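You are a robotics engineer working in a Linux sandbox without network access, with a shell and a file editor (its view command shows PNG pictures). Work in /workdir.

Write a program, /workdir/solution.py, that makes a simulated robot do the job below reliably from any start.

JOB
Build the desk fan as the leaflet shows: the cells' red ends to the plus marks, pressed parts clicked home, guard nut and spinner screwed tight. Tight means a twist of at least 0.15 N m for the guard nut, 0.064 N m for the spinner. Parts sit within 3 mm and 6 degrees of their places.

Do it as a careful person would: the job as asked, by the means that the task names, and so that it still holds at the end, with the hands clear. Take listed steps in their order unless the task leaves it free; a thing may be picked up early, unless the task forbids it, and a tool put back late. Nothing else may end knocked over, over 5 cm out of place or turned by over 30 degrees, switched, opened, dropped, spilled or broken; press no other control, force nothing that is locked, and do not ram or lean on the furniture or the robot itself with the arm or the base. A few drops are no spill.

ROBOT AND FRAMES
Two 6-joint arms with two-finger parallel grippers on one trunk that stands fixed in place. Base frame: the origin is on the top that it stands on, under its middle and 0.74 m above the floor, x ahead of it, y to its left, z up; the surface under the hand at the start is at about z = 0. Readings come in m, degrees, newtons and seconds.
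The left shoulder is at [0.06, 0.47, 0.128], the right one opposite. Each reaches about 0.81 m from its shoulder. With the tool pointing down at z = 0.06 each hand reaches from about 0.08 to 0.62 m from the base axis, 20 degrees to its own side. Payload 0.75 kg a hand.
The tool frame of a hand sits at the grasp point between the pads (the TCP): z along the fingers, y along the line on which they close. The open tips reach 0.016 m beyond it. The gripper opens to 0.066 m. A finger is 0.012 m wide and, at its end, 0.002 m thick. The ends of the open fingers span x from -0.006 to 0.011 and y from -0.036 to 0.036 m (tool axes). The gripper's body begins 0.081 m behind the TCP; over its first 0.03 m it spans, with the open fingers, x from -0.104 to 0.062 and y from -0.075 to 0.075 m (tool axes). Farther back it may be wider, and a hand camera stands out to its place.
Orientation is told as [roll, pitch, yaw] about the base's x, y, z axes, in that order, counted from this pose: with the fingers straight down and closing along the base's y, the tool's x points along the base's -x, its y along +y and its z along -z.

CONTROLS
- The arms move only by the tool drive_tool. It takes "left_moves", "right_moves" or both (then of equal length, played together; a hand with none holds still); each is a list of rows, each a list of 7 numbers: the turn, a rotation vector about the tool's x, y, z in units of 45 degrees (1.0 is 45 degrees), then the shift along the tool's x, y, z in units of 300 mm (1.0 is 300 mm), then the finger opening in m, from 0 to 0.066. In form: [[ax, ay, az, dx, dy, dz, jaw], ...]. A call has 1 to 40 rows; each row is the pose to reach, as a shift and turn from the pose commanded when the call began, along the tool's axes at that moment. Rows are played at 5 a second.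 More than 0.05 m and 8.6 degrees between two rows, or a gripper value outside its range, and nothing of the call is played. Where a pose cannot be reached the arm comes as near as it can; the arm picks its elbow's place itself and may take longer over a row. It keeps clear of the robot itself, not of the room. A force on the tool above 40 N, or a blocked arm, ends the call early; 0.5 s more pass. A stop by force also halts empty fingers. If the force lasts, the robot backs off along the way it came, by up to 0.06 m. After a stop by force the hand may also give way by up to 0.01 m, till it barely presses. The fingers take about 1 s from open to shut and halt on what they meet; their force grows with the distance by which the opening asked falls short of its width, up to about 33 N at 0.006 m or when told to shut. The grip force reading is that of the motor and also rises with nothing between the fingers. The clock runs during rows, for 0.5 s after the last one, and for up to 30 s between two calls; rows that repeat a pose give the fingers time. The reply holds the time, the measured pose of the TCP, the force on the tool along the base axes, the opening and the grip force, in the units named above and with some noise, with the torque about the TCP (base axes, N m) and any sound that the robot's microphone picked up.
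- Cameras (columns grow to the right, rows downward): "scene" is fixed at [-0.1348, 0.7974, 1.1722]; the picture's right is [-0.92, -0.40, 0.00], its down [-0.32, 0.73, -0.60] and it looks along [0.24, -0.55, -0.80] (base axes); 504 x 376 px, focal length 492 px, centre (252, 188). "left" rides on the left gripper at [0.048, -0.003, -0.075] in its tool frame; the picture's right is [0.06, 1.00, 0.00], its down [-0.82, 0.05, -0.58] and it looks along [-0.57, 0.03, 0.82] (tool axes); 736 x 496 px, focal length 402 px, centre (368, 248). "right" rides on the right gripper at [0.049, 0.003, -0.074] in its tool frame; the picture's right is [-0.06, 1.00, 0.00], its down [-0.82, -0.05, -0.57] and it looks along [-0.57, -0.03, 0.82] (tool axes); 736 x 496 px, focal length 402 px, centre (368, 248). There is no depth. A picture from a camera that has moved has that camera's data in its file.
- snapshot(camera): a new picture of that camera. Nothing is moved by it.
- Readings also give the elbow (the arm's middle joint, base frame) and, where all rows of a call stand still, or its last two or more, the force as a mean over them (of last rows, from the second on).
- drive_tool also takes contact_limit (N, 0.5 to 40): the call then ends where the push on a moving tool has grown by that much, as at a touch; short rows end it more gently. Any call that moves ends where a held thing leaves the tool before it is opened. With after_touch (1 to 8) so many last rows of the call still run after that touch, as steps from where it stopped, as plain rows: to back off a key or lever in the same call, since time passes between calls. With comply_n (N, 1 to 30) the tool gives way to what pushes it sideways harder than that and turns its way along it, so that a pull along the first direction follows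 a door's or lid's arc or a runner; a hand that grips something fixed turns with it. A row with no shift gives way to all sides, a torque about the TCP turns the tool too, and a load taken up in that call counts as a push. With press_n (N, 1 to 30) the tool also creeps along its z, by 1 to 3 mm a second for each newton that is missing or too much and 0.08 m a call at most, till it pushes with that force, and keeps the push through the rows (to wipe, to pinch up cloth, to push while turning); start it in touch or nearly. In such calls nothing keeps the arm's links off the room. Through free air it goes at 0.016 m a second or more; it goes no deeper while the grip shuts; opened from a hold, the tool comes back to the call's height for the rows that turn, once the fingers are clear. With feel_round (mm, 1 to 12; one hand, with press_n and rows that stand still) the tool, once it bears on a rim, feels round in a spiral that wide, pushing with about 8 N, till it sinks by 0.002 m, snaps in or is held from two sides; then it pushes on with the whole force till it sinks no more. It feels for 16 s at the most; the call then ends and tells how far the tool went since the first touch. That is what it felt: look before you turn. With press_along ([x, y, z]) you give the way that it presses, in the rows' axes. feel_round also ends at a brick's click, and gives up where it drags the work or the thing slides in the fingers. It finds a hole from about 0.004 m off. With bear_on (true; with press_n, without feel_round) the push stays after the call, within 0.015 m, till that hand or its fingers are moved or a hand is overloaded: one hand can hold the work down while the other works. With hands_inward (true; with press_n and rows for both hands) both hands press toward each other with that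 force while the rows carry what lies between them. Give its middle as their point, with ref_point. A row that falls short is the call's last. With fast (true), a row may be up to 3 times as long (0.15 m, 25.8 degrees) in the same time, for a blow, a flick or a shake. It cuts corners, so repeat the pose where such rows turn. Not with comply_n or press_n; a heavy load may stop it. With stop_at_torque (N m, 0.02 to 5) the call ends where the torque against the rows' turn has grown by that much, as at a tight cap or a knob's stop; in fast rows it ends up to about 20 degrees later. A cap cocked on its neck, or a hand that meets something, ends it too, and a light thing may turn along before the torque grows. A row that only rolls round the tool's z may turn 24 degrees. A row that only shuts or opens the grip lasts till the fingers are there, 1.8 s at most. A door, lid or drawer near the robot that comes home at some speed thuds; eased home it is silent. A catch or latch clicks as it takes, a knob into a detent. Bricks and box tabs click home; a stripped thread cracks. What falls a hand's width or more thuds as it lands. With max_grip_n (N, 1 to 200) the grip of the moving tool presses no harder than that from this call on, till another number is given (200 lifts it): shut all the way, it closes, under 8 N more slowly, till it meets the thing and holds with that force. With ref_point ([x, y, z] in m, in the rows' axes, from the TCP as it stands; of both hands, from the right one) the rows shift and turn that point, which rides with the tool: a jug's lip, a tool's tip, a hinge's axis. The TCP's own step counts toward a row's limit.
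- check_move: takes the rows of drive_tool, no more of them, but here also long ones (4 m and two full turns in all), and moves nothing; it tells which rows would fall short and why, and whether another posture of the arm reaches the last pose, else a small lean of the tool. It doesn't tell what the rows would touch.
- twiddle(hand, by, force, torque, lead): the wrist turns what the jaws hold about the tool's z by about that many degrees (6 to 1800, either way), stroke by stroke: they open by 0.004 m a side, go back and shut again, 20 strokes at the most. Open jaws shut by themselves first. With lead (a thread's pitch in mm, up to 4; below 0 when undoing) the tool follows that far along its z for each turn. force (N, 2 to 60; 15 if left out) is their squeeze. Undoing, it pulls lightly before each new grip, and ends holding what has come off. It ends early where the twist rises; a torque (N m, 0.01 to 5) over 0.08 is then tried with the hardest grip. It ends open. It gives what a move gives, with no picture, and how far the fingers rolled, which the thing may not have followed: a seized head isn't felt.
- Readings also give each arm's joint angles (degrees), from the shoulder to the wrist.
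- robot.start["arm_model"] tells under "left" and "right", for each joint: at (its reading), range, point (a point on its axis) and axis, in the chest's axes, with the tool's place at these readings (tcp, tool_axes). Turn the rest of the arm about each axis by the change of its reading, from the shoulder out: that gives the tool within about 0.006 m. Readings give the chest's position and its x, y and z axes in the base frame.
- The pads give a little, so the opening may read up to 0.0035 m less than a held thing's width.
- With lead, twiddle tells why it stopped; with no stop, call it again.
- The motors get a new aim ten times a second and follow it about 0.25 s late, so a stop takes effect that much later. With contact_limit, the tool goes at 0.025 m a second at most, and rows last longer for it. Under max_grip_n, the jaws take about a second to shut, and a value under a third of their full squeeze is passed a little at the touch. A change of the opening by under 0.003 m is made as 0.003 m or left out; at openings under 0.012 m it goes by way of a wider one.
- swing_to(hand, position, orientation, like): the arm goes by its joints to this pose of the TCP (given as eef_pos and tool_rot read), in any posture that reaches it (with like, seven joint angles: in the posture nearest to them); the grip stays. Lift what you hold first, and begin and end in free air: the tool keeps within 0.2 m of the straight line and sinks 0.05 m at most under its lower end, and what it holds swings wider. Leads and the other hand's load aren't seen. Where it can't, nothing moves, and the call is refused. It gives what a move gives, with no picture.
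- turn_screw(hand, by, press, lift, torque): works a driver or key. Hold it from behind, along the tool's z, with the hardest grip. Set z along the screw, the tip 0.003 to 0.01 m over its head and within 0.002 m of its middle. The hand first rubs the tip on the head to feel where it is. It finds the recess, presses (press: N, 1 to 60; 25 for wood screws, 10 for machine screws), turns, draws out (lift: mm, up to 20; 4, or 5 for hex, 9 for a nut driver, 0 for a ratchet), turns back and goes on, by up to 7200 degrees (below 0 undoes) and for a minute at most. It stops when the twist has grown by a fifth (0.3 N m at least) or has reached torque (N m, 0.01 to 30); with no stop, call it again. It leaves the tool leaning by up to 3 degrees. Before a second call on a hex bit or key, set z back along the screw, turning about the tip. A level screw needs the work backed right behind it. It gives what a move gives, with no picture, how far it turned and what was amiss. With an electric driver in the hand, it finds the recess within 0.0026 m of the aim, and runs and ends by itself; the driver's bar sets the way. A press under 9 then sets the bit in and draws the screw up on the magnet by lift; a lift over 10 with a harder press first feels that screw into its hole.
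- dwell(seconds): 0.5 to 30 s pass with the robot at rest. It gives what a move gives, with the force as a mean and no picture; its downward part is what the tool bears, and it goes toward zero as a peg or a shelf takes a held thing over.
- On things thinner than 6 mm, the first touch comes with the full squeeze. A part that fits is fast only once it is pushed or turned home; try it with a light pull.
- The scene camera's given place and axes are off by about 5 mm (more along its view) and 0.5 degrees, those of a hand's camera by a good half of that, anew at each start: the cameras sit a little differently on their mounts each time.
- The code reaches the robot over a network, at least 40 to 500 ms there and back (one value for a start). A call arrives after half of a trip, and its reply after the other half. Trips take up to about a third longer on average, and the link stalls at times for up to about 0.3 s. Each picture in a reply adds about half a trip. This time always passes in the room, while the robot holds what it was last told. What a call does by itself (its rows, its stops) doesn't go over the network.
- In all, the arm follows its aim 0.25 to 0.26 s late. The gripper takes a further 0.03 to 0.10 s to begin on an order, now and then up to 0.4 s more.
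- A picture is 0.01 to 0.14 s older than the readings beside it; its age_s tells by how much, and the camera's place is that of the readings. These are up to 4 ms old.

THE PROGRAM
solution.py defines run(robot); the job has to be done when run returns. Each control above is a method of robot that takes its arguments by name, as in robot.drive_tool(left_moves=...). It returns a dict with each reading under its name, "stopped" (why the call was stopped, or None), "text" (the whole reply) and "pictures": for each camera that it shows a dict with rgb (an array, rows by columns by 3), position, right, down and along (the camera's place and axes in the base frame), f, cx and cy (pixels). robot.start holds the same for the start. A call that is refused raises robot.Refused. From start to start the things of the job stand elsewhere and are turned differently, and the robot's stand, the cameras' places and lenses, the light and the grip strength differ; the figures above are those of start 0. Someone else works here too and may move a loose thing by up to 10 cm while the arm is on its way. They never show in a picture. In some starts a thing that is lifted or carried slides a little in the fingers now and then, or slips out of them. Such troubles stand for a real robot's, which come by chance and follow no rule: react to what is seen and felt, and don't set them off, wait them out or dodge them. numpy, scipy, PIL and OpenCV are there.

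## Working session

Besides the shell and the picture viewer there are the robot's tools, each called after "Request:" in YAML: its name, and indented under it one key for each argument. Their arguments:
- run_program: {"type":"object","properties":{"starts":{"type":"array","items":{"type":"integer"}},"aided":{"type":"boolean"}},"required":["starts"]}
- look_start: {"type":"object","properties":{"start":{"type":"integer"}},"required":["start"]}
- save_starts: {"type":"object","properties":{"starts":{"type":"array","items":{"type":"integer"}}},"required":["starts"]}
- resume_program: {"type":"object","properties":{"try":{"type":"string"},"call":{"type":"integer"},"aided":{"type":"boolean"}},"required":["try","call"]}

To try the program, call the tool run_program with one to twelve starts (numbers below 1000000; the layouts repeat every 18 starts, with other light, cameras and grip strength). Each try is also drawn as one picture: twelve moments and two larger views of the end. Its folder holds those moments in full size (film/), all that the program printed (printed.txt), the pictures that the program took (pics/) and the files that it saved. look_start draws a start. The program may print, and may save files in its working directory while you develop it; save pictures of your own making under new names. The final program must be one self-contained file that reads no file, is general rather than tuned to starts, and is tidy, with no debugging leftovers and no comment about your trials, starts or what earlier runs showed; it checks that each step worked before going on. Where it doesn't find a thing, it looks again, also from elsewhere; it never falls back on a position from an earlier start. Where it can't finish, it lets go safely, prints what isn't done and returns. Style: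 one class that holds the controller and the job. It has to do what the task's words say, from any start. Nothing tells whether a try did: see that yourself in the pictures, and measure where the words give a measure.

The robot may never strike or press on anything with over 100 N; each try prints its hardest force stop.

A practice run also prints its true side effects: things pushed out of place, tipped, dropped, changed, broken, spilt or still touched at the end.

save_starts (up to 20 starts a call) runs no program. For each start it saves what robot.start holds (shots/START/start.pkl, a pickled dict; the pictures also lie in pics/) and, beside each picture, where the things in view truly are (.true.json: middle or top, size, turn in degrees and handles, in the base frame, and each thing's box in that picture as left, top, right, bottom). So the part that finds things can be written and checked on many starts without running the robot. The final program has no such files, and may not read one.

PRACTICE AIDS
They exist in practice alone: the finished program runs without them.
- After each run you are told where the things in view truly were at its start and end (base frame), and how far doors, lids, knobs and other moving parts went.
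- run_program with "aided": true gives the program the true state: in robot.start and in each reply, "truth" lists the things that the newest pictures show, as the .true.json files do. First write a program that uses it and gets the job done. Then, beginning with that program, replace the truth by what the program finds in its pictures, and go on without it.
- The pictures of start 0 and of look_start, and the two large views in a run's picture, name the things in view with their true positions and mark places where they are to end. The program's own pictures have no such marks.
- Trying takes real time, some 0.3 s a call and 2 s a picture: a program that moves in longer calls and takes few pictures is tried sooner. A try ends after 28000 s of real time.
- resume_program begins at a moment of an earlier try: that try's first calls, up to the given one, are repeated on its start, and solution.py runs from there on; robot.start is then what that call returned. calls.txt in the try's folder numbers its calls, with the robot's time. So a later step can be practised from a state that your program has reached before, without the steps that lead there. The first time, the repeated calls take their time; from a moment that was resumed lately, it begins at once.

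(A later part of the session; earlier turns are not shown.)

```bash
cd /workdir; cat src/60_builder.py
```

```text
# ---------------------------------------------------------------- the robot and the job

STAND = np.array([disc(52, 900)] + [disc(r, top, at[:2]) for at in SHOULDERS.values() for r, top in ((108, 80), (80, 190))])
NEAREST_LEAFLET = (385, -290, 290)
# Poses of the left tool (x, y, z, yaw, lean) that show its half of the mat; the right tool mirrors them.
VANTAGES = np.array([(170, 160, 300, 0, 15), (400, 230, 270, 45, 20), (450, 440, 300, -90, 15),
                     (540, 410, 280, -165, 20), (330, 330, 310, -135, 20), (370, 100, 310, -165, 20)])
DETOURS = np.array([(0, 0, 0, 0, 0), (-30, 30, -30, 20, -5), (-30, -10, -50, -15, 0)])
# Ways to look at a point: the tool's yaw, its lean and the pitch of the arm's plane.
OUTLOOKS = ((0, 0, 10), (90, 10, 20), (150, 0, 30), (-90, 10, 20))
# Twists by which a part may lie off its seat.
ASKEW = np.array([(0, 0, 0, 0, 0, 0), (0, 0, 7, 0, 0, 0)] + [np.r_[0, 0, 5, 0, 0, 0] + sign * size * np.eye(6)[axis]
                 for axis, size in ((0, 5), (1, 5), (3, 10), (4, 10)) for sign in (1, -1)])
IDEAL_AXIS = np.array([240, 5])
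STROKE = (-150, 120)
PINCH_GAP = 46.0
NEAR_BASE = 240.0
# Farther from the shoulder than this the foot is too heavy to lift; with a straighter elbow, friction reads as an overload.
LIFTING_REACH, LOADED_ELBOW = 535.0, 55.0


class Setback(Exception):
    """A step went wrong; another try may put it right."""


def alike(thing, t, mm, degrees):
    """Whether the thing stands at that pose, as far as its looks tell."""
    return (norm(thing.pose[:2, 3] - t[:2, 3]) < mm
            and abs(wrap(yaw_of(thing.pose) - yaw_of(t), thing.kind.period or 1)) < degrees)


def apart(thing, other):
    """The least distance between the outlines of two things, seen from above."""
    return min(distances(a.kind.blocks, upright(a.pose), carry(upright(b.pose, -99), b.kind.rim)).min()
               for a, b in ((thing, other), (other, thing)))


def loaded(arm):
    return arm.part is not None and arm.part.name == "foot"


def tipped(arm):
    """By how many degrees the held part has turned between the pads."""
    return tilt_of(inverse(arm.first_grip) @ arm.grip)


def imagined(name, t):
    return SimpleNamespace(kind=KIT[name], pose=t)


class FanBuilder:
    def __init__(self, robot):
        self.robot, self.reply = robot, robot.start
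        self.arms = [self.new_arm(name) for name in SHOULDERS]
        self.parts, self.fan, self.fixtures, self.walls = [], [], [], [wedge(*NEAREST_LEAFLET)]
        self.sightings, self.tried, self.lane = [], [], []
        self.site, self.last_seen, self.clicks, self.sweeps = None, None, 0, 0
        self.steps = [("finding the parts", "survey"), ("placing the foot", "place_foot")]
        self.steps += [(f"fitting the {'second ' * index}{name}", "install", name, index)
                       for name, sort in KIT.items() for index in range(len(sort.seats))]

    # ------------------------------------------------------------ readings and plain moves

    def new_arm(self, name):
        read, view = self.read_tool(name), make_view(self.reply["pictures"][name])
        return SimpleNamespace(name=name, side=np.sign(SHOULDERS[name][1]), aim=read, adrift=True, parked=False,
                               mount=inverse(read) @ view.pose, balance=white_balance(view, read, WIDEST),
                               offsets=np.zeros(12), doubt=np.diag(OFFSET_SIGMAS ** 2), sag=SAG.copy(),
                               jaw=WIDEST, part=None, grip=None, first_grip=None, width=0.0)

    def call(self, control, **arguments):
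        """Uses a control, and keeps count of the joints that are heard to click home or to come apart."""
        reply = getattr(self.robot, control)(**arguments)
        heard = str(reply.get("heard"))
        self.clicks += heard.count("snap") - heard.count("pop")
        if control not in ("snapshot", "check_move"):
            self.reply = reply
        return reply

    def read_tool(self, name):
        rot = Rotation.from_euler("xyz", self.reply[name + "_tool_rot"], degrees=True).as_matrix()
        return pose(rot, 1000 * np.array(self.reply[name + "_eef_pos"])) @ DOWN

    def read_joints(self, arm):
        return solve(arm.name, self.read_tool(arm.name))

    def joints(self, arm):
        return self.read_joints(arm) + arm.offsets[:6]

    def tool(self, arm):
        """Where the tool truly is."""
        return forward(arm.name, self.joints(arm))

    def gap(self, arm):
        return 1000 * self.reply[arm.name + "_grip_width"]

    def rows(self, arm, aims):
        moves = [twist_of(inverse(arm.aim) @ aim) for aim in aims]
        return {arm.name + "_moves": [np.r_[move[3:] / 45, move[:3] / 300, arm.jaw / 1000].tolist() for move in moves]}

    def play(self, arm, aims, **options):
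        """Commands one tool pose a row. False tells that the arm was stopped or fell short."""
        steps, last, longer = [], arm.aim, 3 if options.get("fast") else 1
        for aim in aims:
            move = twist_of(inverse(last) @ aim)
            count = int(np.ceil(max(norm(move[:3]) / 49, norm(move[3:]) / 8.4, 0.5) / longer))
            steps += [last @ from_twist(move * k / count) for k in range(1, count + 1)]
            last = aim
        arm.parked = False
        for first in range(0, len(steps), 40):
            reply = self.call("drive_tool", **self.rows(arm, steps[first:first + 40]), **options)
            arm.aim = steps[:first + 40][-1]
            cut = reply["stopped"] or any("as far as" in key for key in reply)
            if cut:
                self.take_command(arm)
            self.check_grip(arm, cut)
            if cut:
                return False
        return True

    def take_command(self, arm):
        """Makes the commanded pose known again after a call that changed it by itself."""
        arm.aim, arm.adrift = forward(arm.name, self.read_joints(arm) + arm.sag), True
        angles = Rotation.from_matrix((arm.aim @ DOWN)[:3, :3]).as_euler("xyz", degrees=True)
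        try:
            self.call("swing_to", hand=arm.name, position=(arm.aim[:3, 3] / 1000).tolist(), orientation=angles.tolist())
        except self.robot.Refused:
            arm.aim = self.read_tool(arm.name)
        else:
            arm.adrift = False

    def check_grip(self, arm, wait=False):
        """Fingers that have closed further than the part allows have lost it."""
        if arm.part and wait:
            self.play(arm, [arm.aim] * 5)
        if arm.part and self.gap(arm) < min(0.8 * arm.width, arm.width - 1.3):
            part, arm.part = arm.part, None
            part.pose = self.tool(arm) @ arm.grip
            if part.seat is not None and norm((part.pose - self.place_of(part))[:3, 3]) < 40:
                raise Setback(f"the {part.name} slipped out of the fingers at its place")
            self.lose(part, "slipped out of the fingers")

    def follow(self, arm, path, rest=2, free=True):
        """Takes the joints along a path, leading each by its sag and its play, and rests them there."""
        start = here = self.joints(arm)
        heading, aims = np.zeros(6), []
        for q in np.clip(path, *JOINT_ENDS + arm.offsets[:6] - arm.sag + np.outer((1, -1), PLAY)):
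            moving = np.abs(q - here) > STILL
            heading, here = np.where(moving, np.sign(q - here), heading), np.where(moving, q, here)
            aims.append(here - arm.offsets[:6] + arm.sag + heading * PLAY)
        if rest:
            aims += aims[-1:] * (rest - 1) + [aims[-1] - heading * PLAY * (0, 1, 1, 0, 0, 0)]
        done = self.play(arm, [forward(arm.name, aim) for aim in aims])
        if free and not done and norm((self.tool(arm) - forward(arm.name, here))[:3, 3]) > 12:
            raise Setback(f"the {arm.name} arm was held up on its way")
        if free and done and rest and not arm.adrift:
            trust = ramp(np.abs(here - start).max(), -20, 15)
            arm.sag = np.clip(arm.sag + trust * (here - self.joints(arm)), SAG - 2, SAG + 2)
        return done

    def glide(self, arm, goal, speed=12, rest=2, free=True):
        """Takes the tool straight to a pose."""
        start = self.tool(arm)
        count = 1 + int(norm(goal[:3, 3] - start[:3, 3]) / 15 + norm(turn_of(inverse(start) @ goal)) / 10)
        return self.follow(arm, paced(arm.name, straight(arm.name, start, goal, count), speed), rest, free)

    def rise(self, arm, by):
        tool = self.tool(arm)
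        self.glide(arm, self.lifted(arm, tool, tool[2, 3] + by), speed=8 if loaded(arm) else 20)

    def miss(self, arm, goal):
        """How far the finger tips, or the part that they hold, lie from their place at the goal."""
        return ((self.tool(arm) - goal) @ (arm.grip if arm.part else TIPS))[:3, 3]

    def nearby(self, arm, goal):
        """Joints for a pose close by. Since joints start with a jerk, those that can be spared stay as they are."""
        here, exact = self.joints(arm), solve(arm.name, goal)
        return aimed(arm, goal, np.where(np.abs(exact - here) < LAZY, here, exact), [0, 1, 4])

    def creep(self, arm, goal, free=True):
        self.follow(arm, paced(arm.name, [self.joints(arm), self.nearby(arm, goal)], 12), free=free)

    def trim(self, arm, goal, movers=(0, 4), free=True):
        """Takes up most of a small miss with the joints that move finely: the waist and those of the wrist."""
        here = self.joints(arm)
        self.follow(arm, [here + 0.8 * (aimed(arm, goal, here, list(movers)) - here)], free=free)

    def sink(self, arm, goal, within=0.5, deep=1.0):
        """Comes down on a pose in ever shorter steps."""
        for tries in range(16):
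            miss, slackness = self.miss(arm, goal), 1 + max(tries - 6, 0) / 5
            if miss[2] > 4:
                self.glide(arm, raised(goal, 6 if miss[2] > 10 else 2.5))
            elif abs(miss[2]) > deep * slackness:
                self.creep(arm, raised(goal, 0.3 if miss[2] > 0 else 1))
            elif norm(miss[:2]) > within * slackness:
                self.trim(arm, goal)
            else:
                return
        raise Setback(f"the {arm.name} hand does not get to its place")

    def roll(self, arm, by, pace=24, **options):
        """Turns the wrist alone."""
        count = max(1, int(np.ceil(abs(by) / pace)))
        aims = [arm.aim @ rot_z(by * k / count) for k in range(1, count + 1)]
        return self.play(arm, aims + aims[-1:] * 3, fast=abs(by) / count > 8, **options)

    def set_jaw(self, arm, width):
        arm.jaw = float(np.clip(width, 0, WIDEST))
        self.play(arm, [arm.aim] * 2)

    def push(self, arm, force, over=None):
        """Bears down with so many N, where the tool is or straight over a pose, and with no side load."""
        goal = self.tool(arm)
        if over is not None:
            goal = raised(over, goal[2, 3] - over[2, 3])
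        q = self.nearby(arm, goal)
        levers = -joint_twists(arm.name, q, shift(*(goal @ TIPS)[:3, 3]))[2] * np.degrees(1) / 1000
        give = np.degrees(levers * force / STIFFNESS)
        play = arm.sag + PLAY * np.where(np.abs(levers) > 0.05, np.sign(levers), 0)
        start, end = solve(arm.name, arm.aim), q - arm.offsets[:6] + play + give
        return self.play(arm, [forward(arm.name, start + (end - start) * min(k / 3, 1)) for k in range(1, 6)])

    # ------------------------------------------------------------ keeping clear

    def holder(self, part):
        return next((arm for arm in self.arms if arm.part is part), None)

    def standing(self, *without):
        """The parts on the mat or in the fan, but for those named."""
        return [p for p in self.parts if not self.holder(p) and all(p is not other for other in without)]

    def loose(self, *without):
        return self.standing(*without, *self.fan)

    def clearance(self, tool, gap, things, arm=None):
        """The least distance of a hand, with what that arm holds, from the things and from the room."""
        balls = hand_balls(gap)
        if arm and arm.part:
            points = carry(arm.grip, arm.part.kind.rim)
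            balls = np.vstack([balls, np.c_[points, np.zeros(len(points))]])
        points = carry(tool, balls[:, :3])
        rooms = [distances(thing.kind.blocks, thing.pose, points) for thing in things]
        rooms += [(planes[:, :3] @ points.T + planes[:, 3:]).max(0) for planes in self.walls]
        rooms += [distances(STAND, np.eye(4), points)] + [points[:, 2]] * bool(arm)
        return (np.min(rooms, axis=0) - balls[:, 3]).min()

    def lifted(self, arm, tool, level):
        """The pose raised to a level, and drawn toward the shoulder as far as it takes to keep the elbow bent."""
        high = raised(tool, max(level - tool[2, 3], 0))
        inward = unit(np.r_[SHOULDERS[arm.name][:2] - tool[:2, 3], 0])
        carrying = arm.part and arm.part.seat is None
        bend = min(solve(arm.name, tool)[2] - 1, LOADED_ELBOW) if carrying else 0
        for pull in range(0, 200, 5):
            if solve(arm.name, shift(*pull * inward) @ high)[2] > max(bend, JOINT_RANGE[0, 2]):
                return shift(*pull * inward) @ high
        return tool

    def travel(self, arm, goal, rest=2, alone=True):
        """Goes up, over and down to a pose by the lowest way that is clear, the other arm being out of the way."""
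        if alone:
            self.park(self.arms[arm is self.arms[0]])
        if arm.adrift:
            self.take_command(arm)
        start, things, ways = self.tool(arm), self.standing() + self.fixtures, []
        for level in (0, 70, 100, 130, 160, 190, 220, 250, 280):
            ends = [self.lifted(arm, end, level) for end in (start, goal)]
            over = np.linspace(*[solve(arm.name, end) for end in ends], 16)
            room = min(self.clearance(forward(arm.name, q), WIDEST, things, arm) for q in over)
            ways.append((min(room, 22) - level / 100, ends, over))
            if room >= 22:
                break
        _, ends, over = max(ways, key=lambda way: way[0])
        legs = [straight(arm.name, start, ends[0], 6), over, straight(arm.name, ends[1], goal, 6)]
        self.follow(arm, [q for leg in legs if np.ptp(leg, axis=0).max() > 0.01 or leg is over
                          for q in paced(arm.name, leg, 15 if loaded(arm) else 35)], rest)

    def meets_itself(self, arm, tool, gap):
        """Whether the robot tells that the hand, so far open, would meet its own base on coming down to the pose."""
        if from_base(arm, tool) > NEAR_BASE:
            return False
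        self.park(arm)
        if arm.jaw != gap:
            self.set_jaw(arm, gap)
            self.park(arm)
        closer = shift(*6 * unit((SHOULDERS[arm.name] - tool[:3, 3]) * (1, 1, 0))) @ tool
        down = [solve(arm.name, raised(closer, up)) - arm.offsets[:6] for up in range(72, -4, -15)]
        here = self.read_joints(arm)
        over = np.r_[down[0][0], here[1:5], down[0][5]]
        way = [(here + over) / 2, over] + down
        return "body" in self.call("check_move", **self.rows(arm, [forward(arm.name, q) for q in way]))["text"]

    def park(self, arm):
        if not arm.parked:
            self.travel(arm, shift(280, 437 * arm.side, 200) @ DOWN, rest=0, alone=False)
            arm.parked = True

    # ------------------------------------------------------------ looking

    def look(self, arm):
        view = make_view(self.call("snapshot", camera=arm.name)["pictures"][arm.name], arm.balance)
        view.arm, view.joints, view.gap = arm, self.read_joints(arm), self.gap(arm)
        return self.orient(view)

    def orient(self, view):
        """Gives the view the camera's pose as the present calibration has it."""
        arm = view.arm
        view.tool, view.read = forward(arm.name, view.joints + arm.offsets[:6]), camera_of(arm, view.joints)
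        slopes = np.c_[joint_twists(arm.name, view.joints + arm.offsets[:6], view.read), np.eye(6)]
        view.sigmas = np.sqrt(np.diag(slopes @ arm.doubt @ slopes.T) + (1.5 * SIGHT_SIGMAS) ** 2)
        view.pose = view.read.copy()
        view.mask = finger_mask(view, view.tool, view.gap)
        return view

    def look_from(self, arm, tools):
        """A view from the first of these poses that is within reach and clear, as a list of one or none."""
        for tool in tools:
            if slack(arm, tool) > 0 and self.clearance(tool, WIDEST, self.standing(), arm) > 22:
                arm.jaw = arm.jaw if arm.part else WIDEST
                self.travel(arm, tool)
                return [self.look(arm)]
        return []

    def look_round(self, arm, point, distance):
        """Views of a point from one side after the other."""
        plane = rot_z(bearing(point - SHOULDERS[arm.name]))
        for yaw, lean, pitch in OUTLOOKS:
            tools = [plane @ rot_y(-pitch - more) @ rot_z(arm.side * yaw) @ DOWN @ rot_y(lean) for more in (0, 10, 20, 30, -10)]
            ahead = carry(arm.mount, distance * unit((0, -0.2, 1)))
            yield from self.look_from(arm, [shift(*point - carry(tool, ahead)) @ tool for tool in tools])

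    def sweep(self, arm, detour):
        """Views of the arm's half of the mat."""
        views = []
        for vantage in VANTAGES:
            views += self.look_from(arm, [shift(x, arm.side * y, z) @ rot_z(arm.side * yaw) @ DOWN @ rot_y(lean)
                                          for x, y, z, yaw, lean in (vantage + detour, vantage)])
        return views

    def free_arms(self, point):
        """The arms that hold nothing, the one nearer to the point first."""
        return sorted((arm for arm in self.arms if not arm.part), key=lambda arm: norm(point - SHOULDERS[arm.name]))

    def sight(self, view, thing, reach=0):
        """Fits a thing that stands on the mat to the view, within so many pixels of where it is believed to be."""
        item = body(thing.kind.shape, thing.pose)
        others = [body(p.kind.shape, p.pose, free=False, grow=1.5) for p in self.standing(thing)]
        if reach:
            slide(view, item, others, reach)
        return settle(view, thing.kind, item, others)

    def sight_fingers(self, view):
        """Finds the camera's place in the hand from the fingers in the picture."""
        view.mask, view.pose = None, view.read.copy()
        item = body(fingers_shape(view.gap), view.tool, free=False)
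        pixels, _ = best_shift(view, item, [], 36)
        view.pose = view.pose @ shift(*-pixels / 4)
        found = fit([(view, item)], [tie(None, view, view.read, OFFSET_SIGMAS[6:])], reaches=(16, 10, 6, 3))[0]
        if found.share > 0.7:
            self.sightings.append(sighting(found.samples, 0.2 * SIGHT_SIGMAS))
        self.orient(view)

    def note(self, part, finds):
        """Keeps what the fits tell of the part's place, for calibrating."""
        for found in finds:
            if found.sighting and part.pose[2, 3] < 1:
                found.sighting.spot = part.spot
                self.sightings.append(found.sighting)

    def recalibrate(self, views=()):
        calibrate(self.arms, self.sightings)
        for part in self.loose():
            if any(s.spot is part.spot for s in self.sightings):
                part.pose = upright(part.spot.pose)
        for view in views:
            self.orient(view)

    def missing(self, names=KIT):
        return [name for name in names if sum(p.name == name for p in self.parts) < KIT[name].count]

    def take_stock(self, views, names):
        """Adds the parts of the named kinds that the views agree on, and calibrates on them."""
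        reach = 8 + 18 * max((view.sigmas[3:].max() for view in views), default=0)
        finds = []
        for find in (f for view in views for f in hunt(view, names, self.standing())):
            if not any(f.kind is find.kind and alike(f, find.pose, 4, 8) for f in finds):
                find.views = [view for view in views if shown_share(view, find) > 0.5]
                find.checks = [self.sight(view, find, reach) for view in find.views]
                find.support = sum(check.score or -0.15 * (check.count > 60) for check in find.checks)
                finds.append(find)
        for find in sorted(finds, key=lambda f: -f.support):
            sort = find.kind
            if find.support > 0.3 and self.missing([sort.name]) and all(
                    distances(p.kind.blocks, p.pose, [find.pose[:3, 3]])[0] > 0.5 * sort.core for p in self.loose()):
                cradled = sort.name == "cell" and np.mean(
                    [mat_beside(view, check.pose) for view, check in zip(find.views, find.checks) if check.good]) < 0.4
                part = SimpleNamespace(name=sort.name, kind=sort, pose=upright(find.pose, CRADLE * cradled),
                                       spot=SimpleNamespace(pose=find.pose), seat=None, rise=0.0)
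                self.parts.append(part)
                self.note(part, find.checks)
        self.recalibrate(views)

    def lose(self, part, why):
        self.parts = [p for p in self.parts if p is not part]
        self.fan = [p for p in self.fan if p is not part]
        self.last_seen = upright(part.pose)[:3, 3]
        raise Setback(f"the {part.name} {why}")

    def search(self):
        """Looks for the parts that are missing: first round the place where one was lost, then everywhere."""
        arms = self.free_arms(self.last_seen)
        for view in self.look_round(arms[0], self.last_seen, 300):
            self.take_stock([view], self.missing())
            if not self.missing():
                return
        self.sweeps += 1
        for arm in arms:
            self.take_stock(self.sweep(arm, DETOURS[self.sweeps % len(DETOURS)]), self.missing())
            if not self.missing():
                return
        raise Setback("not found: " + ", ".join(self.missing()))

    def locate(self, arm, part, reach=0):
        """Measures from close by where a part is, and tells whether that is still where it was."""
        view = self.look(arm)
        if part.seat is not None:
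            return bool(self.sight_fan(view, part))
        for pixels, looser in ((reach, 0), (80, 0), (80, 3)):
            view.sigmas[2] += looser
            found = self.sight(view, part, pixels)
            if found.good:
                break
        else:
            self.lose(part, "is not where it was")
        stayed = alike(part, found.pose, 12, 8)
        part.pose = found.pose if part.kind.period else shift(*found.pose[:3, 3]) @ rot_z(yaw_of(part.pose))
        part.spot = SimpleNamespace(pose=part.pose)
        return stayed

    def sight_held(self, view, guess, sigmas, reaches):
        """Fits the part in the hand, starting from a guess of how it lies there."""
        view.pose, view.free = view.read.copy(), False
        item = body(view.arm.part.kind.shape, view.tool @ guess)
        found = fit([(view, item)], [tie(None, item, item.pose, sigmas, inverse(guess) @ TIPS)], reaches=reaches)[0]
        found.grip, view.free = inverse(view.tool) @ item.pose, True
        return found

    def measure_grip(self, view, again=True):
        """Finds how the part lies in the hand. It may have slid between the pads, or turned about them."""
        arm = view.arm
        found = self.sight_held(view, arm.grip, (1.5, 0.3, 1.5, 1, 2, 1.5), (12, 8, 5, 3))
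        steady = (0.25, 0.25, 0.12, 0.5, 0.3, 0.5) if again else (1.0, 0.3, 1.5, 0.5, 0.3, 1.5)
        unmoved = self.sight_held(view, arm.grip, steady, (6, 3) if again else (12, 8, 5, 3))
        found = unmoved if unmoved.share > found.share - 0.08 else found
        for spread in (1, 2):
            if found.share < 0.65:
                others = [self.sight_held(view, TIPS @ from_twist(spread * np.array([x, 0, z, 0, turn, 0])) @ inverse(TIPS) @ arm.grip,
                                          (3, 0.5, 3, 5, 8, 5), (16, 10, 6, 3))
                          for x, z, turn in product((-5, 0, 5), (0, 3, 6), (-12, 0, 12))]
                found = max([found] + [f for f in others if f.count > 25 and f.share > max(found.share + 0.1, 0.62)],
                            key=lambda f: f.share)
        if found.share < 0.5:
            raise Setback(f"the {arm.part.name} is not seen in the hand")
        grip = found.grip @ rot_z(0 if arm.part.kind.period else -yaw_of(inverse(arm.grip) @ found.grip))
        arm.grip = inverse(view.tool) @ keyed(view, arm.part.kind, view.tool @ grip)
        return found

    def fitted(self, name):
        return [p for p in self.fan if p.name == name]

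    def place_of(self, part):
        """The part's place in the fan, going by the part that carries it."""
        parent = self.fitted(part.kind.parent)[0]
        return upright(parent.pose @ inverse(parent.seat) @ part.seat, part.seat[2, 3])

    def sight_fan(self, view, doubtful=None):
        """Fits the fan as far as it is built, and moves it to where the hand sees it. False if it is not there.

        A doubtful part is left free to be off its place; the fit of that part is returned."""
        arm, view.pose = view.arm, view.read.copy()
        parts = self.fan + [doubtful] * (doubtful is not None and all(p is not doubtful for p in self.fan))
        bodies = [body(p.kind.built, p.pose) for p in parts]
        ties = [tie(None, view, view.read, view.sigmas), tie(None, bodies[0], upright(parts[0].pose), (1, 1, 0.3, 0.1, 0.1, 1.5))]
        for part, item in zip(parts[1:], bodies[1:]):
            carrier = [p.name for p in parts].index(part.kind.parent)
            play = (3, 3, 2, 3, 3, 6) if part is doubtful else (0.15,) * 6 if part.kind.clicks else (0.5, 0.5, 0.5, 0.4, 0.4, 0.8)
            ties.append(tie(bodies[carrier], item, inverse(parts[carrier].seat) @ raised(part.seat, part.rise), play))
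        held = [body(arm.part.kind.shape, view.tool @ arm.grip, free=False, grow=1.0)] if arm.part else []
        finds = fit([(view, item) for item in bodies], ties, held, (14, 9, 5, 3), most=350)
        sure = [found for found, part in zip(finds, parts) if part is not doubtful]
        if sum(found.count * (found.share - 0.42) for found in sure) < 15:
            return False
        for part, item in zip(parts, bodies):
            part.pose = view.read @ inverse(view.pose) @ item.pose
        return next((found for found, part in zip(finds, parts) if part is doubtful), finds[0])

    def watch_fan(self, view, doubtful=None):
        """Sights the fan before the hand goes to it. If it has moved, it is looked for and the step begins anew."""
        found = self.sight_fan(view, doubtful)
        if not found:
            self.find_fan()
            raise Setback("the fan had moved")
        return found

    def find_fan(self):
        """Looks for the fan from the side, in case it has slid or turned."""
        foot = self.fan[0]
        middle = carry(foot.pose, (0, 15, 40))
        for arm in self.free_arms(middle):
            for view in self.look_round(arm, middle, 250):
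                before, guesses = [p.pose for p in self.fan], []
                for yaw in range(-72, 73, 6):
                    item = body(foot.kind.shape, foot.pose @ on_axis(0) @ rot_z(yaw) @ inverse(on_axis(0)))
                    guesses.append((slide(view, item, [], 170), item.pose))
                for _, guess in sorted(guesses, key=lambda g: -g[0])[:2]:
                    for part in self.fan:
                        part.pose = guess @ raised(part.seat, part.rise)
                    found = self.sight_fan(view)
                    if found and found.share > 0.6 and found.count > 100:
                        return
                for part, t in zip(self.fan, before):
                    part.pose = t
        raise Setback("the fan is not seen")
```

```bash
cd /workdir; cat src/70_job.py; cat src/80_run.py
```

```text
    # ------------------------------------------------------------ picking up and setting down

    def round_about(self, part):
        """What the hand has to keep clear of while it takes the part: not what the part lies on."""
        near = 40 if part.pose[2, 3] > 1 else 0
        fixtures = [f for f in self.fixtures if distances(f.kind.blocks, f.pose, [upright(part.pose)[:3, 3]])[0] > near]
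        return fixtures + (self.standing(part) if part.seat is None else self.loose(part))

    def appraise(self, arm, part, hold, lean, things):
        """How good a grip is, with the fingers leaning about the line on which they close. None if it is no good."""
        grasp = raised(hold.tips, hold.lift * abs(np.sin(np.radians(lean)))) @ rot_y(lean) @ inverse(TIPS)
        tool = part.pose @ grasp
        reach = min(slack(arm, tool), slack(arm, raised(tool, 30)))
        if reach < 0:
            return None
        gaps = np.minimum(hold.width + np.array([20, 12, 7] if part.seat is None else [part.kind.opening]), WIDEST)
        room, gap = max((min(self.clearance(tool, gap, things), (gap - hold.width) / 2), gap) for gap in gaps)
        key = (arm.name, id(part), id(hold), lean)
        q = solve(arm.name, tool)
        flaws = 4 * max(self.tried.count(key) - 1, 0) + max(LOADED_ELBOW - q[2], 0) / 2 * (part.name == "foot")
        score = min(room, 8) + min(reach, 12) / 2 - abs(lean) / 4 - abs(q[5]) / 100 - hold.cost - flaws
        return SimpleNamespace(score=score, easy=min(room, reach) > 3 and not flaws, key=key, arm=arm, width=hold.width,
                               grasp=grasp, gap=gap) if room > 1.5 else None

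    def placing(self, arm, part, grip, goal):
        """Of the turns in which a part, held thus, fits a goal, the one that suits the arm best. None if none does.

        A plan keeps more to spare than is needed once the part is in the hand."""
        in_fan, spare, options = goal[2, 3] > 1, -2 * (arm.part is part), []
        things = self.fixtures + (self.loose(part) if in_fan else self.standing(part))
        gap = min(part.kind.grips[0].width + part.kind.opening, WIDEST)
        for turn in part.kind.turns:
            tool = goal @ rot_z(turn) @ inverse(grip)
            reach = min(slack(arm, raised(tool, up)) for up in (0, part.kind.entry + 25))
            if reach > spare and self.clearance(tool, gap, things) > 1 + spare:
                room = self.clearance(raised(tool, 8), gap, self.fan if in_fan else things)
                options.append((min(reach, 12) + min(room, 6) - abs(solve(arm.name, tool)[5]) / 60, turn))
        return rot_z(max(options)[1]) if options else None

    def choose(self, part, goals):
        """The best hand and grip to take the part to one of the goals, upright if that can be."""
        things, chosen = self.round_about(part), []
        for most in range(0, 1 + (part.kind.lean if any(goal[2, 3] > 1 for goal in goals) else 40), 10):
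            plans = [self.appraise(arm, part, hold, lean, things)
                     for arm in self.free_arms(part.pose[:3, 3]) for hold in part.kind.grips for lean in {most, -most}]
            for plan in sorted(filter(None, plans), key=lambda plan: -plan.score):
                if (any(self.placing(plan.arm, part, inverse(plan.grasp), goal) is not None for goal in goals)
                        and not self.meets_itself(plan.arm, part.pose @ plan.grasp, plan.gap)):
                    chosen.append(plan)
                    break
            if chosen and chosen[-1].easy:
                break
        return max(chosen, key=lambda plan: plan.score, default=None)

    def take(self, part, goals):
        """Picks the part up so that it can be brought to one of the goals. Returns the arm, or None if no grip serves."""
        if self.holder(part):
            return self.holder(part)
        plan = self.choose(part, goals)
        if plan is None:
            return None
        self.tried.append(plan.key)
        arm, tool = plan.arm, part.pose @ plan.grasp
        arm.jaw = WIDEST if from_base(arm, tool) > NEAR_BASE else plan.gap
        self.travel(arm, self.lifted(arm, tool, tool[2, 3] + 60))
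        stayed = self.locate(arm, part, 40)
        if stayed:
            arm.jaw = plan.gap
            over = np.clip(part.kind.height + 8 - (plan.grasp @ TIPS)[2, 3], 15, 22)
            self.glide(arm, raised(part.pose @ plan.grasp, over), speed=20)
            stayed = self.locate(arm, part)
        if not stayed:
            raise Setback(f"the {part.name} has moved")
        self.sink(arm, part.pose @ plan.grasp)
        grip = inverse(self.tool(arm)) @ part.pose
        grip[1, 3] = inverse(plan.grasp)[1, 3]
        self.set_jaw(arm, 0)
        self.play(arm, [arm.aim] * 2)
        if not max(plan.width - 4, 1) < self.gap(arm) < plan.width + 2:
            self.set_jaw(arm, plan.gap)
            raise Setback(f"the fingers have not got hold of the {part.name}")
        arm.part, arm.grip, arm.first_grip, arm.width = part, grip, grip, self.gap(arm)
        if loaded(arm) and self.lane:
            self.glide(arm, shift(*(self.lane[-1] - self.lane[0])[:2, 3], 1) @ self.tool(arm), speed=8, free=False)
        self.rise(arm, 35)
        self.measure_grip(self.look(arm), again=False)
        return arm

    def let_go(self, arm, part):
        self.push(arm, 0)
        arm.part = None
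        self.set_jaw(arm, self.gap(arm) + part.kind.opening)
        self.rise(arm, 45)

    def set_down(self, arm, goals):
        """Stands the held part on the mat, at the first of the goals that the arm can serve.

        A part that has swung between the pads swings back as it meets the mat."""
        def grip():
            return arm.first_grip if tipped(arm) > 12 else arm.grip

        part = arm.part
        turns = ((goal, self.placing(arm, part, grip(), goal)) for goal in goals)
        goal = next((goal @ turn for goal, turn in turns if turn is not None), None)
        if goal is None:
            raise Setback(f"there is no place to set the {part.name} down")
        self.travel(arm, raised(goal, 25) @ inverse(grip()))
        with suppress(Setback):
            self.measure_grip(self.look(arm))
            self.sink(arm, raised(goal, 2) @ inverse(grip()), within=1.0)
        if arm.part is None:
            raise Setback(f"the {part.name} slipped out of the fingers")
        self.glide(arm, raised(goal, -1.5) @ inverse(grip()), free=False)
        part.pose, part.seat = upright(self.tool(arm) @ grip()), None
        self.let_go(arm, part)
        self.locate(arm, part, 30)

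    def hinders(self, thing, site, margin=0):
        """Whether a part would lie in the foot's way or under it, or too near the guards when its turn comes."""
        guard, names = imagined("back guard", site @ on_axis(0)), list(KIT)
        if any(apart(thing, imagined("foot", t)) < 8 + margin for t in self.lane[1:]):
            return True
        if norm((thing.pose - site)[:2, 3]) > thing.kind.radius + 190:
            return False
        if names.index(thing.kind.name) > names.index("back guard") and (
                apart(thing, guard) < 12 + margin
                or distances(guard.kind.blocks, guard.pose, [thing.pose[:3, 3]])[0] < 58 + margin):
            return True
        return apart(thing, imagined("foot", site)) < 22 + margin

    def free_spots(self, part):
        """Some clear places for the part, within easy reach and not far from where it is."""
        here, spots = part.pose[:2, 3], []
        others = self.standing(part) + self.fixtures
        places = [np.array([x, y]) for x in range(120, 521, 20) for y in range(-420, 421, 20)]
        for at in sorted(places, key=lambda at: norm(at - here)):
            spot = imagined(part.name, shift(*at) @ rot_z(yaw_of(part.pose)))
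            rim = carry(spot.pose, spot.kind.rim)
            if (240 < min(norm(at - shoulder[:2]) for shoulder in SHOULDERS.values()) < 500
                    and all(norm(at - other[:2, 3]) > 30 for other in spots)
                    and distances(STAND, np.eye(4), rim).min() > 75
                    and all((planes[:, :3] @ rim.T + planes[:, 3:]).max(0).min() > 40 for planes in self.walls)
                    and not self.hinders(spot, self.site, 12) and all(apart(spot, other) > 28 for other in others)):
                spots.append(spot.pose)
                if len(spots) == 10:
                    break
        return spots

    def relocate(self, part):
        """Takes the foot to the site, and any other part to a clear place. Failing that, it goes back where it stood."""
        spots = [self.site] if part.name == "foot" else self.free_spots(part)
        arm = self.take(part, spots)
        if arm is None:
            raise Setback(f"the {part.name} cannot be moved")
        self.set_down(arm, spots + [part.pose] * bool(part.pose[2, 3] < 1))

    # ------------------------------------------------------------ joining

    def line_up(self, arm):
        """Measures the part in the hand and the fan under it, in one picture."""
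        view = self.look(arm)
        self.measure_grip(view)
        self.watch_fan(view)

    def over_place(self, arm, up):
        """The tool's pose that has the held part so high over its place, and there clear of its spring."""
        return self.place_of(arm.part) @ shift(arm.part.kind.spring * (up > 0), 0, up) @ inverse(arm.grip)

    def height(self, arm):
        return self.miss(arm, self.over_place(arm, 0))[2]

    def check_level(self, arm):
        if tipped(arm) > 3 + 2 * len(self.tried):
            raise Setback(f"the {arm.part.name} has tipped in the fingers")

    def approach(self, arm, seat):
        """Brings the held part to just over its seat. Since it hides much of the fan, the first look is from aside."""
        self.check_level(arm)
        part, entry = arm.part, arm.part.kind.entry
        part.seat, turn = seat, self.placing(arm, part, arm.grip, self.fan[0].pose @ seat)
        if turn is None:
            raise Setback(f"the {part.name} cannot reach its place as it is held")
        part.seat = seat @ turn
        aside = [self.over_place(arm, entry + 45) @ shift(25, y) for y in (70, -70)]
        for view in self.look_from(arm, sorted(aside, key=lambda tool: from_base(arm, tool))):
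            self.watch_fan(view)
        self.travel(arm, self.over_place(arm, entry + 22))
        self.line_up(arm)
        self.sink(arm, self.over_place(arm, entry + 8), within=1.0, deep=2.0)
        self.line_up(arm)
        self.check_level(arm)
        self.sink(arm, self.over_place(arm, entry + 2))

    def lower(self, arm):
        """Works the held part down toward its seat, until it is there or gets no further."""
        clicks, lowest, stalls = self.clicks, self.height(arm), 0
        while self.clicks == clicks and lowest > 1.5 and stalls < 3:
            goal = self.over_place(arm, max(self.height(arm) - 4 - stalls, 0.5))
            self.creep(arm, goal, free=False)
            if norm(self.miss(arm, goal)[:2]) > 0.7:
                self.trim(arm, goal, free=False)
            lowest, stalls = (self.height(arm), 0) if self.height(arm) < lowest - 0.8 else (lowest, stalls + 1)

    def bear_down(self, arm):
        """Pushes on the held part, and harder whenever it stops, until it clicks or has had what its kind takes."""
        sort, clicks, force = arm.part.kind, self.clicks, 3
        while self.clicks == clicks and force <= sort.force:
            before = self.height(arm)
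            if not self.push(arm, force, self.over_place(arm, 0.5 * (force == 3))):
                return
            if self.height(arm) < -4 or (force > 10 and self.height(arm) > sort.stall):
                return
            force += 4 * (self.height(arm) > before - 1)

    def insert(self, arm):
        """Lowers the held part into its seat, pushes it down there and lets go."""
        part, sort, clicks = arm.part, arm.part.kind, self.clicks
        self.lower(arm)
        if self.clicks == clicks:
            self.bear_down(arm)
        home = self.clicks > clicks
        if sort.force > 10 and not home:
            with suppress(Setback):
                self.measure_grip(self.look(arm))
        if not home and self.height(arm) > sort.stall:
            self.push(arm, 0)
            self.rise(arm, sort.entry + 15)
            raise Setback(f"the {part.name} does not go in")
        part.rise = max(self.height(arm), 0) if sort.thread else sort.perch * (not home)
        part.pose = raised(self.place_of(part), part.rise)
        self.fan.append(part)
        self.let_go(arm, part)
        if not home:
            self.verify(arm, part)

    def seated(self, arm, part):
        """Whether a part that has been left in the fan sits at its place. If it is not there at all, it is lost."""
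        askew = []
        for view in chain([self.look(arm)], self.look_round(arm, carry(self.place_of(part), part.kind.shape.middle), 200)):
            for guess in ASKEW:
                part.pose = raised(self.place_of(part), part.rise) @ from_twist(guess)
                found = self.sight_fan(view, part)
                if not found or found.share > 0.6:
                    break
            if not found:
                self.find_fan()
            elif found.count > 25 and found.share > 0.6:
                part.pose = keyed(view, part.kind, part.pose)
                miss = twist_of(inverse(raised(self.place_of(part), part.rise)) @ part.pose)
                if (norm(miss[:2]) < 2 and -4 < miss[2] < 2.2 and norm(miss[3:5]) < 3.5 + 2 * part.rise * part.kind.clicks
                        and (part.kind.period != 180 or abs(miss[5]) < 4)):
                    return True
                askew.append(part.pose)
                if len(askew) == 2:
                    break
        if not askew:
            self.lose(part, "is not in its place")
        part.pose = askew[-1]
        return False

    def verify(self, arm, part):
        """A part that does not sit at its place is no longer counted to the fan."""
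        if not self.seated(arm, part):
            self.fan = [p for p in self.fan if p is not part]
            raise Setback(f"the {part.name} sits askew")

    def twist(self, arm):
        """The torque in N m that holds the wrist back, its own friction included."""
        return -self.read_tool(arm.name)[:3, 2] @ self.reply[arm.name + "_moment"]

    def nudge(self, arm):
        self.roll(arm, 3)
        return self.twist(arm)

    def screw_grip(self, arm, part):
        """The upright tool on the part's axis, its wrist turned back for a stroke."""
        tool = raised(self.place_of(part), part.rise + part.kind.grips[0].tips[2, 3] + TIPS[2, 3]) @ DOWN
        return tool @ rot_z(STROKE[0] - solve(arm.name, tool)[5])

    def stroke(self, arm, part, friction):
        """Turns the gripped part as far as the wrist goes, and tells whether it has come tight.

        Pressing down keeps the foot from turning along."""
        needed = friction + part.kind.thread[1]
        while self.read_joints(arm)[5] < STROKE[1] - 5:
            self.push(arm, 6)
            free = self.roll(arm, STROKE[1] - self.read_joints(arm)[5], pace=8, stop_at_torque=0.04)
            if free and self.twist(arm) < friction + 0.05:
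                break
            self.push(arm, 9)
            twists = [0.0]
            while len(twists) < 9 or (twists[-1] > needed - 0.05 and self.read_joints(arm)[5] < JOINT_RANGE[1, 5]):
                twists.append(self.nudge(arm))
                if min(twists[-2:]) > needed:
                    return True
        return False

    def screw(self, part):
        """Turns a threaded part down, stroke by stroke, until it is tight on its seat."""
        arm = max(self.free_arms(part.pose[:3, 3]), key=lambda arm: slack(arm, self.screw_grip(arm, part)) - 5 * arm.parked)
        wide, friction = part.kind.grips[0].width + part.kind.opening - 1, None
        arm.jaw = wide
        self.travel(arm, raised(self.screw_grip(arm, part), 25))
        for _ in range(14):
            if self.watch_fan(self.look(arm), part).share > 0.6:
                part.rise = max((part.rise + part.pose[2, 3] - self.fitted("pod")[0].pose[2, 3]
                                 + self.fitted("pod")[0].seat[2, 3] - part.seat[2, 3]) / 2, 0)
            self.sink(arm, self.screw_grip(arm, part))
            self.set_jaw(arm, 0)
            self.push(arm, 3)
            if abs(self.gap(arm) + 1.5 - part.kind.grips[0].width) > 3:
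                self.set_jaw(arm, wide)
                self.verify(arm, part)
                raise Setback(f"the fingers have not got hold of the {part.name}")
            if friction is None:
                self.push(arm, 9)
                friction = min(np.median([self.nudge(arm) for _ in range(5)]), 0.15)
            tight = self.stroke(arm, part, friction)
            part.rise = max(part.rise - (self.read_joints(arm)[5] - STROKE[0]) / 360 * part.kind.thread[0], 0)
            self.push(arm, 0)
            self.set_jaw(arm, wide)
            self.glide(arm, raised(self.tool(arm), 5), free=False)
            if tight:
                break
            self.roll(arm, STROKE[0] - self.read_joints(arm)[5])
        else:
            raise Setback(f"the {part.name} does not come tight")
        part.rise = 0.0
        self.rise(arm, 40)
        self.verify(arm, part)

    def clicks_due(self):
        return sum(part.kind.clicks for part in self.fan) - self.clicks

    def press(self, part):
        """Sets the finger tips on a part and presses on it until nothing is left to click home."""
        def tool(arm, up=0):
            top = raised(self.place_of(part), part.kind.top[1] + up) @ rot_z(part.kind.top[2])
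            facing = wrap(bearing(top[:3, 3] - SHOULDERS[arm.name]) - yaw_of(top))
            return top @ rot_z(180 * (abs(facing) > 90) if part.kind.period else facing) @ DOWN @ inverse(TIPS)

        arm = max(self.arms, key=lambda arm: min(slack(arm, tool(arm, 25)), 10) - arm.parked)
        arm.jaw = part.kind.top[0]
        self.travel(arm, tool(arm, 25))
        self.watch_fan(self.look(arm))
        self.sink(arm, tool(arm, 3 + 1.5 * part.rise))
        self.creep(arm, tool(arm, part.rise - 0.5), free=False)
        for force in np.linspace(4, 31, 7):
            if self.clicks_due() > 0:
                self.push(arm, force, tool(arm))
        self.push(arm, 0)
        self.rise(arm, 30)
        part.rise = 0.0

    def stances(self, clip):
        """The level poses, as seen from the clip's place, that have one finger tip over the clip and one under its ear."""
        place, guard = self.place_of(clip), self.fitted("back guard")[0]
        things = self.loose() + self.fixtures
        for arm, heading, flip in product(self.arms, range(0, 360, 5), (90, -90)):
            stance = shift(z=3) @ rot_z(heading) @ rot_y(90) @ rot_z(flip) @ shift(z=1.5) @ inverse(TIPS)
            tools = [place @ stance @ shift(z=-back) for back in (0, 50)]
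            reach = min(slack(arm, tool, LEVEL_RANGE) for tool in tools)
            if reach > 0:
                balls = hand_balls(PINCH_GAP)
                beside = (distances(guard.kind.blocks[:1], guard.pose, carry(tools[0], balls[:, :3]) * (1, 1, 0)) - balls[:, 3]).min()
                room = min(self.clearance(tool, PINCH_GAP, things) for tool in tools)
                yield min(reach, 10) + 4 * min(beside, 5) + min(room, 30), arm, stance

    def pinch(self, clip):
        """Squeezes a clip home between the fingers. A push from above would lever the pod out or tip the fan."""
        _, arm, stance = max(self.stances(clip), key=lambda option: option[0])

        def tool(back):
            return self.place_of(clip) @ stance @ shift(z=-back)

        arm.jaw = PINCH_GAP
        self.travel(arm, tool(50))
        for back in (20, 0):
            self.watch_fan(self.look(arm))
            self.glide(arm, tool(back))
            for _ in range(6):
                if norm(self.miss(arm, tool(back))) > 0.7:
                    self.trim(arm, tool(back), movers=(0, 3, 4))
        self.set_jaw(arm, 0)
        self.play(arm, [arm.aim] * 3)
        self.set_jaw(arm, PINCH_GAP)
        self.glide(arm, tool(50), speed=20)
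        clip.rise = 0.0

    def make_fast(self):
        """Presses the newest part home, and whatever may have come apart, until every click has been heard."""
        newest = self.fan[-1]
        axial = [p for p in self.fan[1:] if norm((p.seat - on_axis(0))[:2, 3]) < 1][-1:]
        for part in [newest] + [p for p in axial + self.fitted("clip") if p is not newest]:
            if self.clicks_due() > 0:
                (self.pinch if part.name == "clip" else self.press)(part)
        if self.clicks_due() > 0:
            self.verify(self.free_arms(newest.pose[:3, 3])[0], newest)
        self.clicks += self.clicks_due()

    # ------------------------------------------------------------ the steps

    def survey(self):
        """Finds the parts, the leaflet and what else is on the mat, and calibrates the arms on the way."""
        sweeps = [self.sweep(arm, DETOURS[self.sweeps % len(DETOURS)]) for arm in self.arms]
        views, self.sweeps = sweeps[0] + sweeps[1], self.sweeps + 1
        for view in sweeps[0][:2] + sweeps[1][:2]:
            self.sight_fingers(view)
        self.recalibrate(views)
        for names in (["foot"], ["back guard", "front guard", "propeller"], ["pod", "yoke", "lid", "cell", "cap"],
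                      ["nut", "spinner", "knob", "clip"]):
            self.take_stock(views, self.missing(names))
        if self.missing():
            raise Setback("not found: " + ", ".join(self.missing()))
        bare, covered = np.any([read_mat(view, self.parts) for view in views], axis=0)
        self.fixtures, leaflet = find_fixtures(covered & ~bare), find_leaflet(covered & ~bare)
        if leaflet:
            self.walls = [wedge(*leaflet), np.array([[-1, 0, 0, leaflet[0] + 185]])]

    def choose_site(self):
        """Where to build: in reach of both hands, with the guards' ears pointing ahead, and with little in the way."""
        options = []
        for x, y, yaw in product(range(220, 291, 10), range(-30, 41, 5), (180, 0)):
            site = shift(x, y) @ rot_z(yaw) @ inverse(on_axis(0))
            far = max(norm(shoulder[:2] - (x, y)) for shoulder in SHOULDERS.values())
            if far < 532:
                room = min([apart(imagined("foot", site), fixture) for fixture in self.fixtures] + [8])
                moves = sum(1 + p.kind.radius / 30 for p in self.parts if p.name != "foot" and self.hinders(p, site))
                options.append((moves - 3 * room + norm(IDEAL_AXIS - (x, y)) / 25 + (yaw == 0), site))
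        return min(options, key=lambda option: option[0])[1]

    def find_lane(self, foot):
        """The poses through which the foot slides toward the site for as long as it is too far out to be lifted."""
        lane, step = [foot.pose], shift(*10 * unit(((self.site - foot.pose) @ on_axis(0))[:3, 3]))
        while (min(from_base(arm, lane[-1] @ on_axis(0)) for arm in self.arms) > LIFTING_REACH and len(lane) < 20
               and all(apart(imagined("foot", step @ lane[-1]), fixture) > 4 for fixture in self.fixtures)):
            lane.append(step @ lane[-1])
        return lane * (len(lane) > 1)

    def place_foot(self):
        """Clears the site, stands the foot on it, and calibrates both arms closely there."""
        foot = next(p for p in self.parts if p.name == "foot")
        if self.site is None:
            self.site = self.choose_site()
        self.lane = self.find_lane(foot)
        for part in sorted(self.parts, key=lambda part: not self.holder(part)):
            if self.holder(part) or (part is not foot and self.hinders(part, self.site)):
                self.relocate(part)
        if not alike(foot, self.site, 8, 6):
            self.relocate(foot)
        if not alike(foot, self.site, 15, 10):
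            raise Setback("the foot has not got to the site")
        for arm in sorted(self.arms, key=lambda arm: arm.parked):
            finds = [self.sight(view, foot, 40) for view in self.look_round(arm, foot.pose[:3, 3], 190)]
            if sum(found.good and alike(foot, found.pose, 8, 3) for found in finds) < 2:
                self.lose(foot, "is not on the site")
            self.note(foot, finds)
        self.recalibrate()
        foot.seat, self.lane = np.eye(4), []
        self.fan.append(foot)

    def fetch(self, name, seat):
        """Brings a part of that kind to the seat. One that an earlier try has left askew or in the hand is gripped anew."""
        goal = self.fan[0].pose @ seat
        part = min((p for p in self.parts if p.name == name and all(p is not q for q in self.fan)),
                   key=lambda p: norm((p.pose - goal)[:2, 3]) * (not self.holder(p)))
        if not self.holder(part) and part.seat is not None and self.seated(self.free_arms(goal[:3, 3])[0], part):
            self.fan.append(part)
            return
        if self.holder(part) or part.seat is not None or not self.take(part, [goal]):
            self.relocate(part)
        arm = self.take(part, [goal])
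        if arm is None:
            raise Setback(f"no grip takes the {name} to its place")
        self.approach(arm, seat)
        self.insert(arm)

    def install(self, name, index):
        if len(self.fitted(name)) <= index:
            self.fetch(name, KIT[name].seats[index])
        if KIT[name].thread:
            self.screw(self.fan[-1])
        self.make_fast()

    def recover(self):
        """Gets the hands clear after a setback, and finds what has been lost."""
        for arm in self.arms:
            if not arm.parked and self.tool(arm)[2, 3] < 210:
                if not arm.part:
                    self.set_jaw(arm, self.gap(arm) + 6)
                with suppress(Setback):
                    self.rise(arm, 30)
        if self.last_seen is not None and self.missing():
            self.search()

    def persist(self, label, method, *arguments):
        self.tried = []
        for attempt in range(8):
            try:
                if attempt:
                    self.recover()
                getattr(self, method)(*arguments)
                return True
            except (Setback, self.robot.Refused) as trouble:
                print(f"Trouble with {label}: {trouble}.")
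        return False

    def build(self):
        while self.steps and self.persist(*self.steps[0]):
            self.steps.pop(0)
        for arm in self.arms:
            for _ in range(3):
                with suppress(Setback, self.robot.Refused):
                    if arm.part:
                        self.relocate(arm.part)
                    self.park(arm)
        print("Not done: " + ", ".join(step[0] for step in self.steps) + "." if self.steps else "The fan is built.")

def run(robot):
    FanBuilder(robot).build()
```

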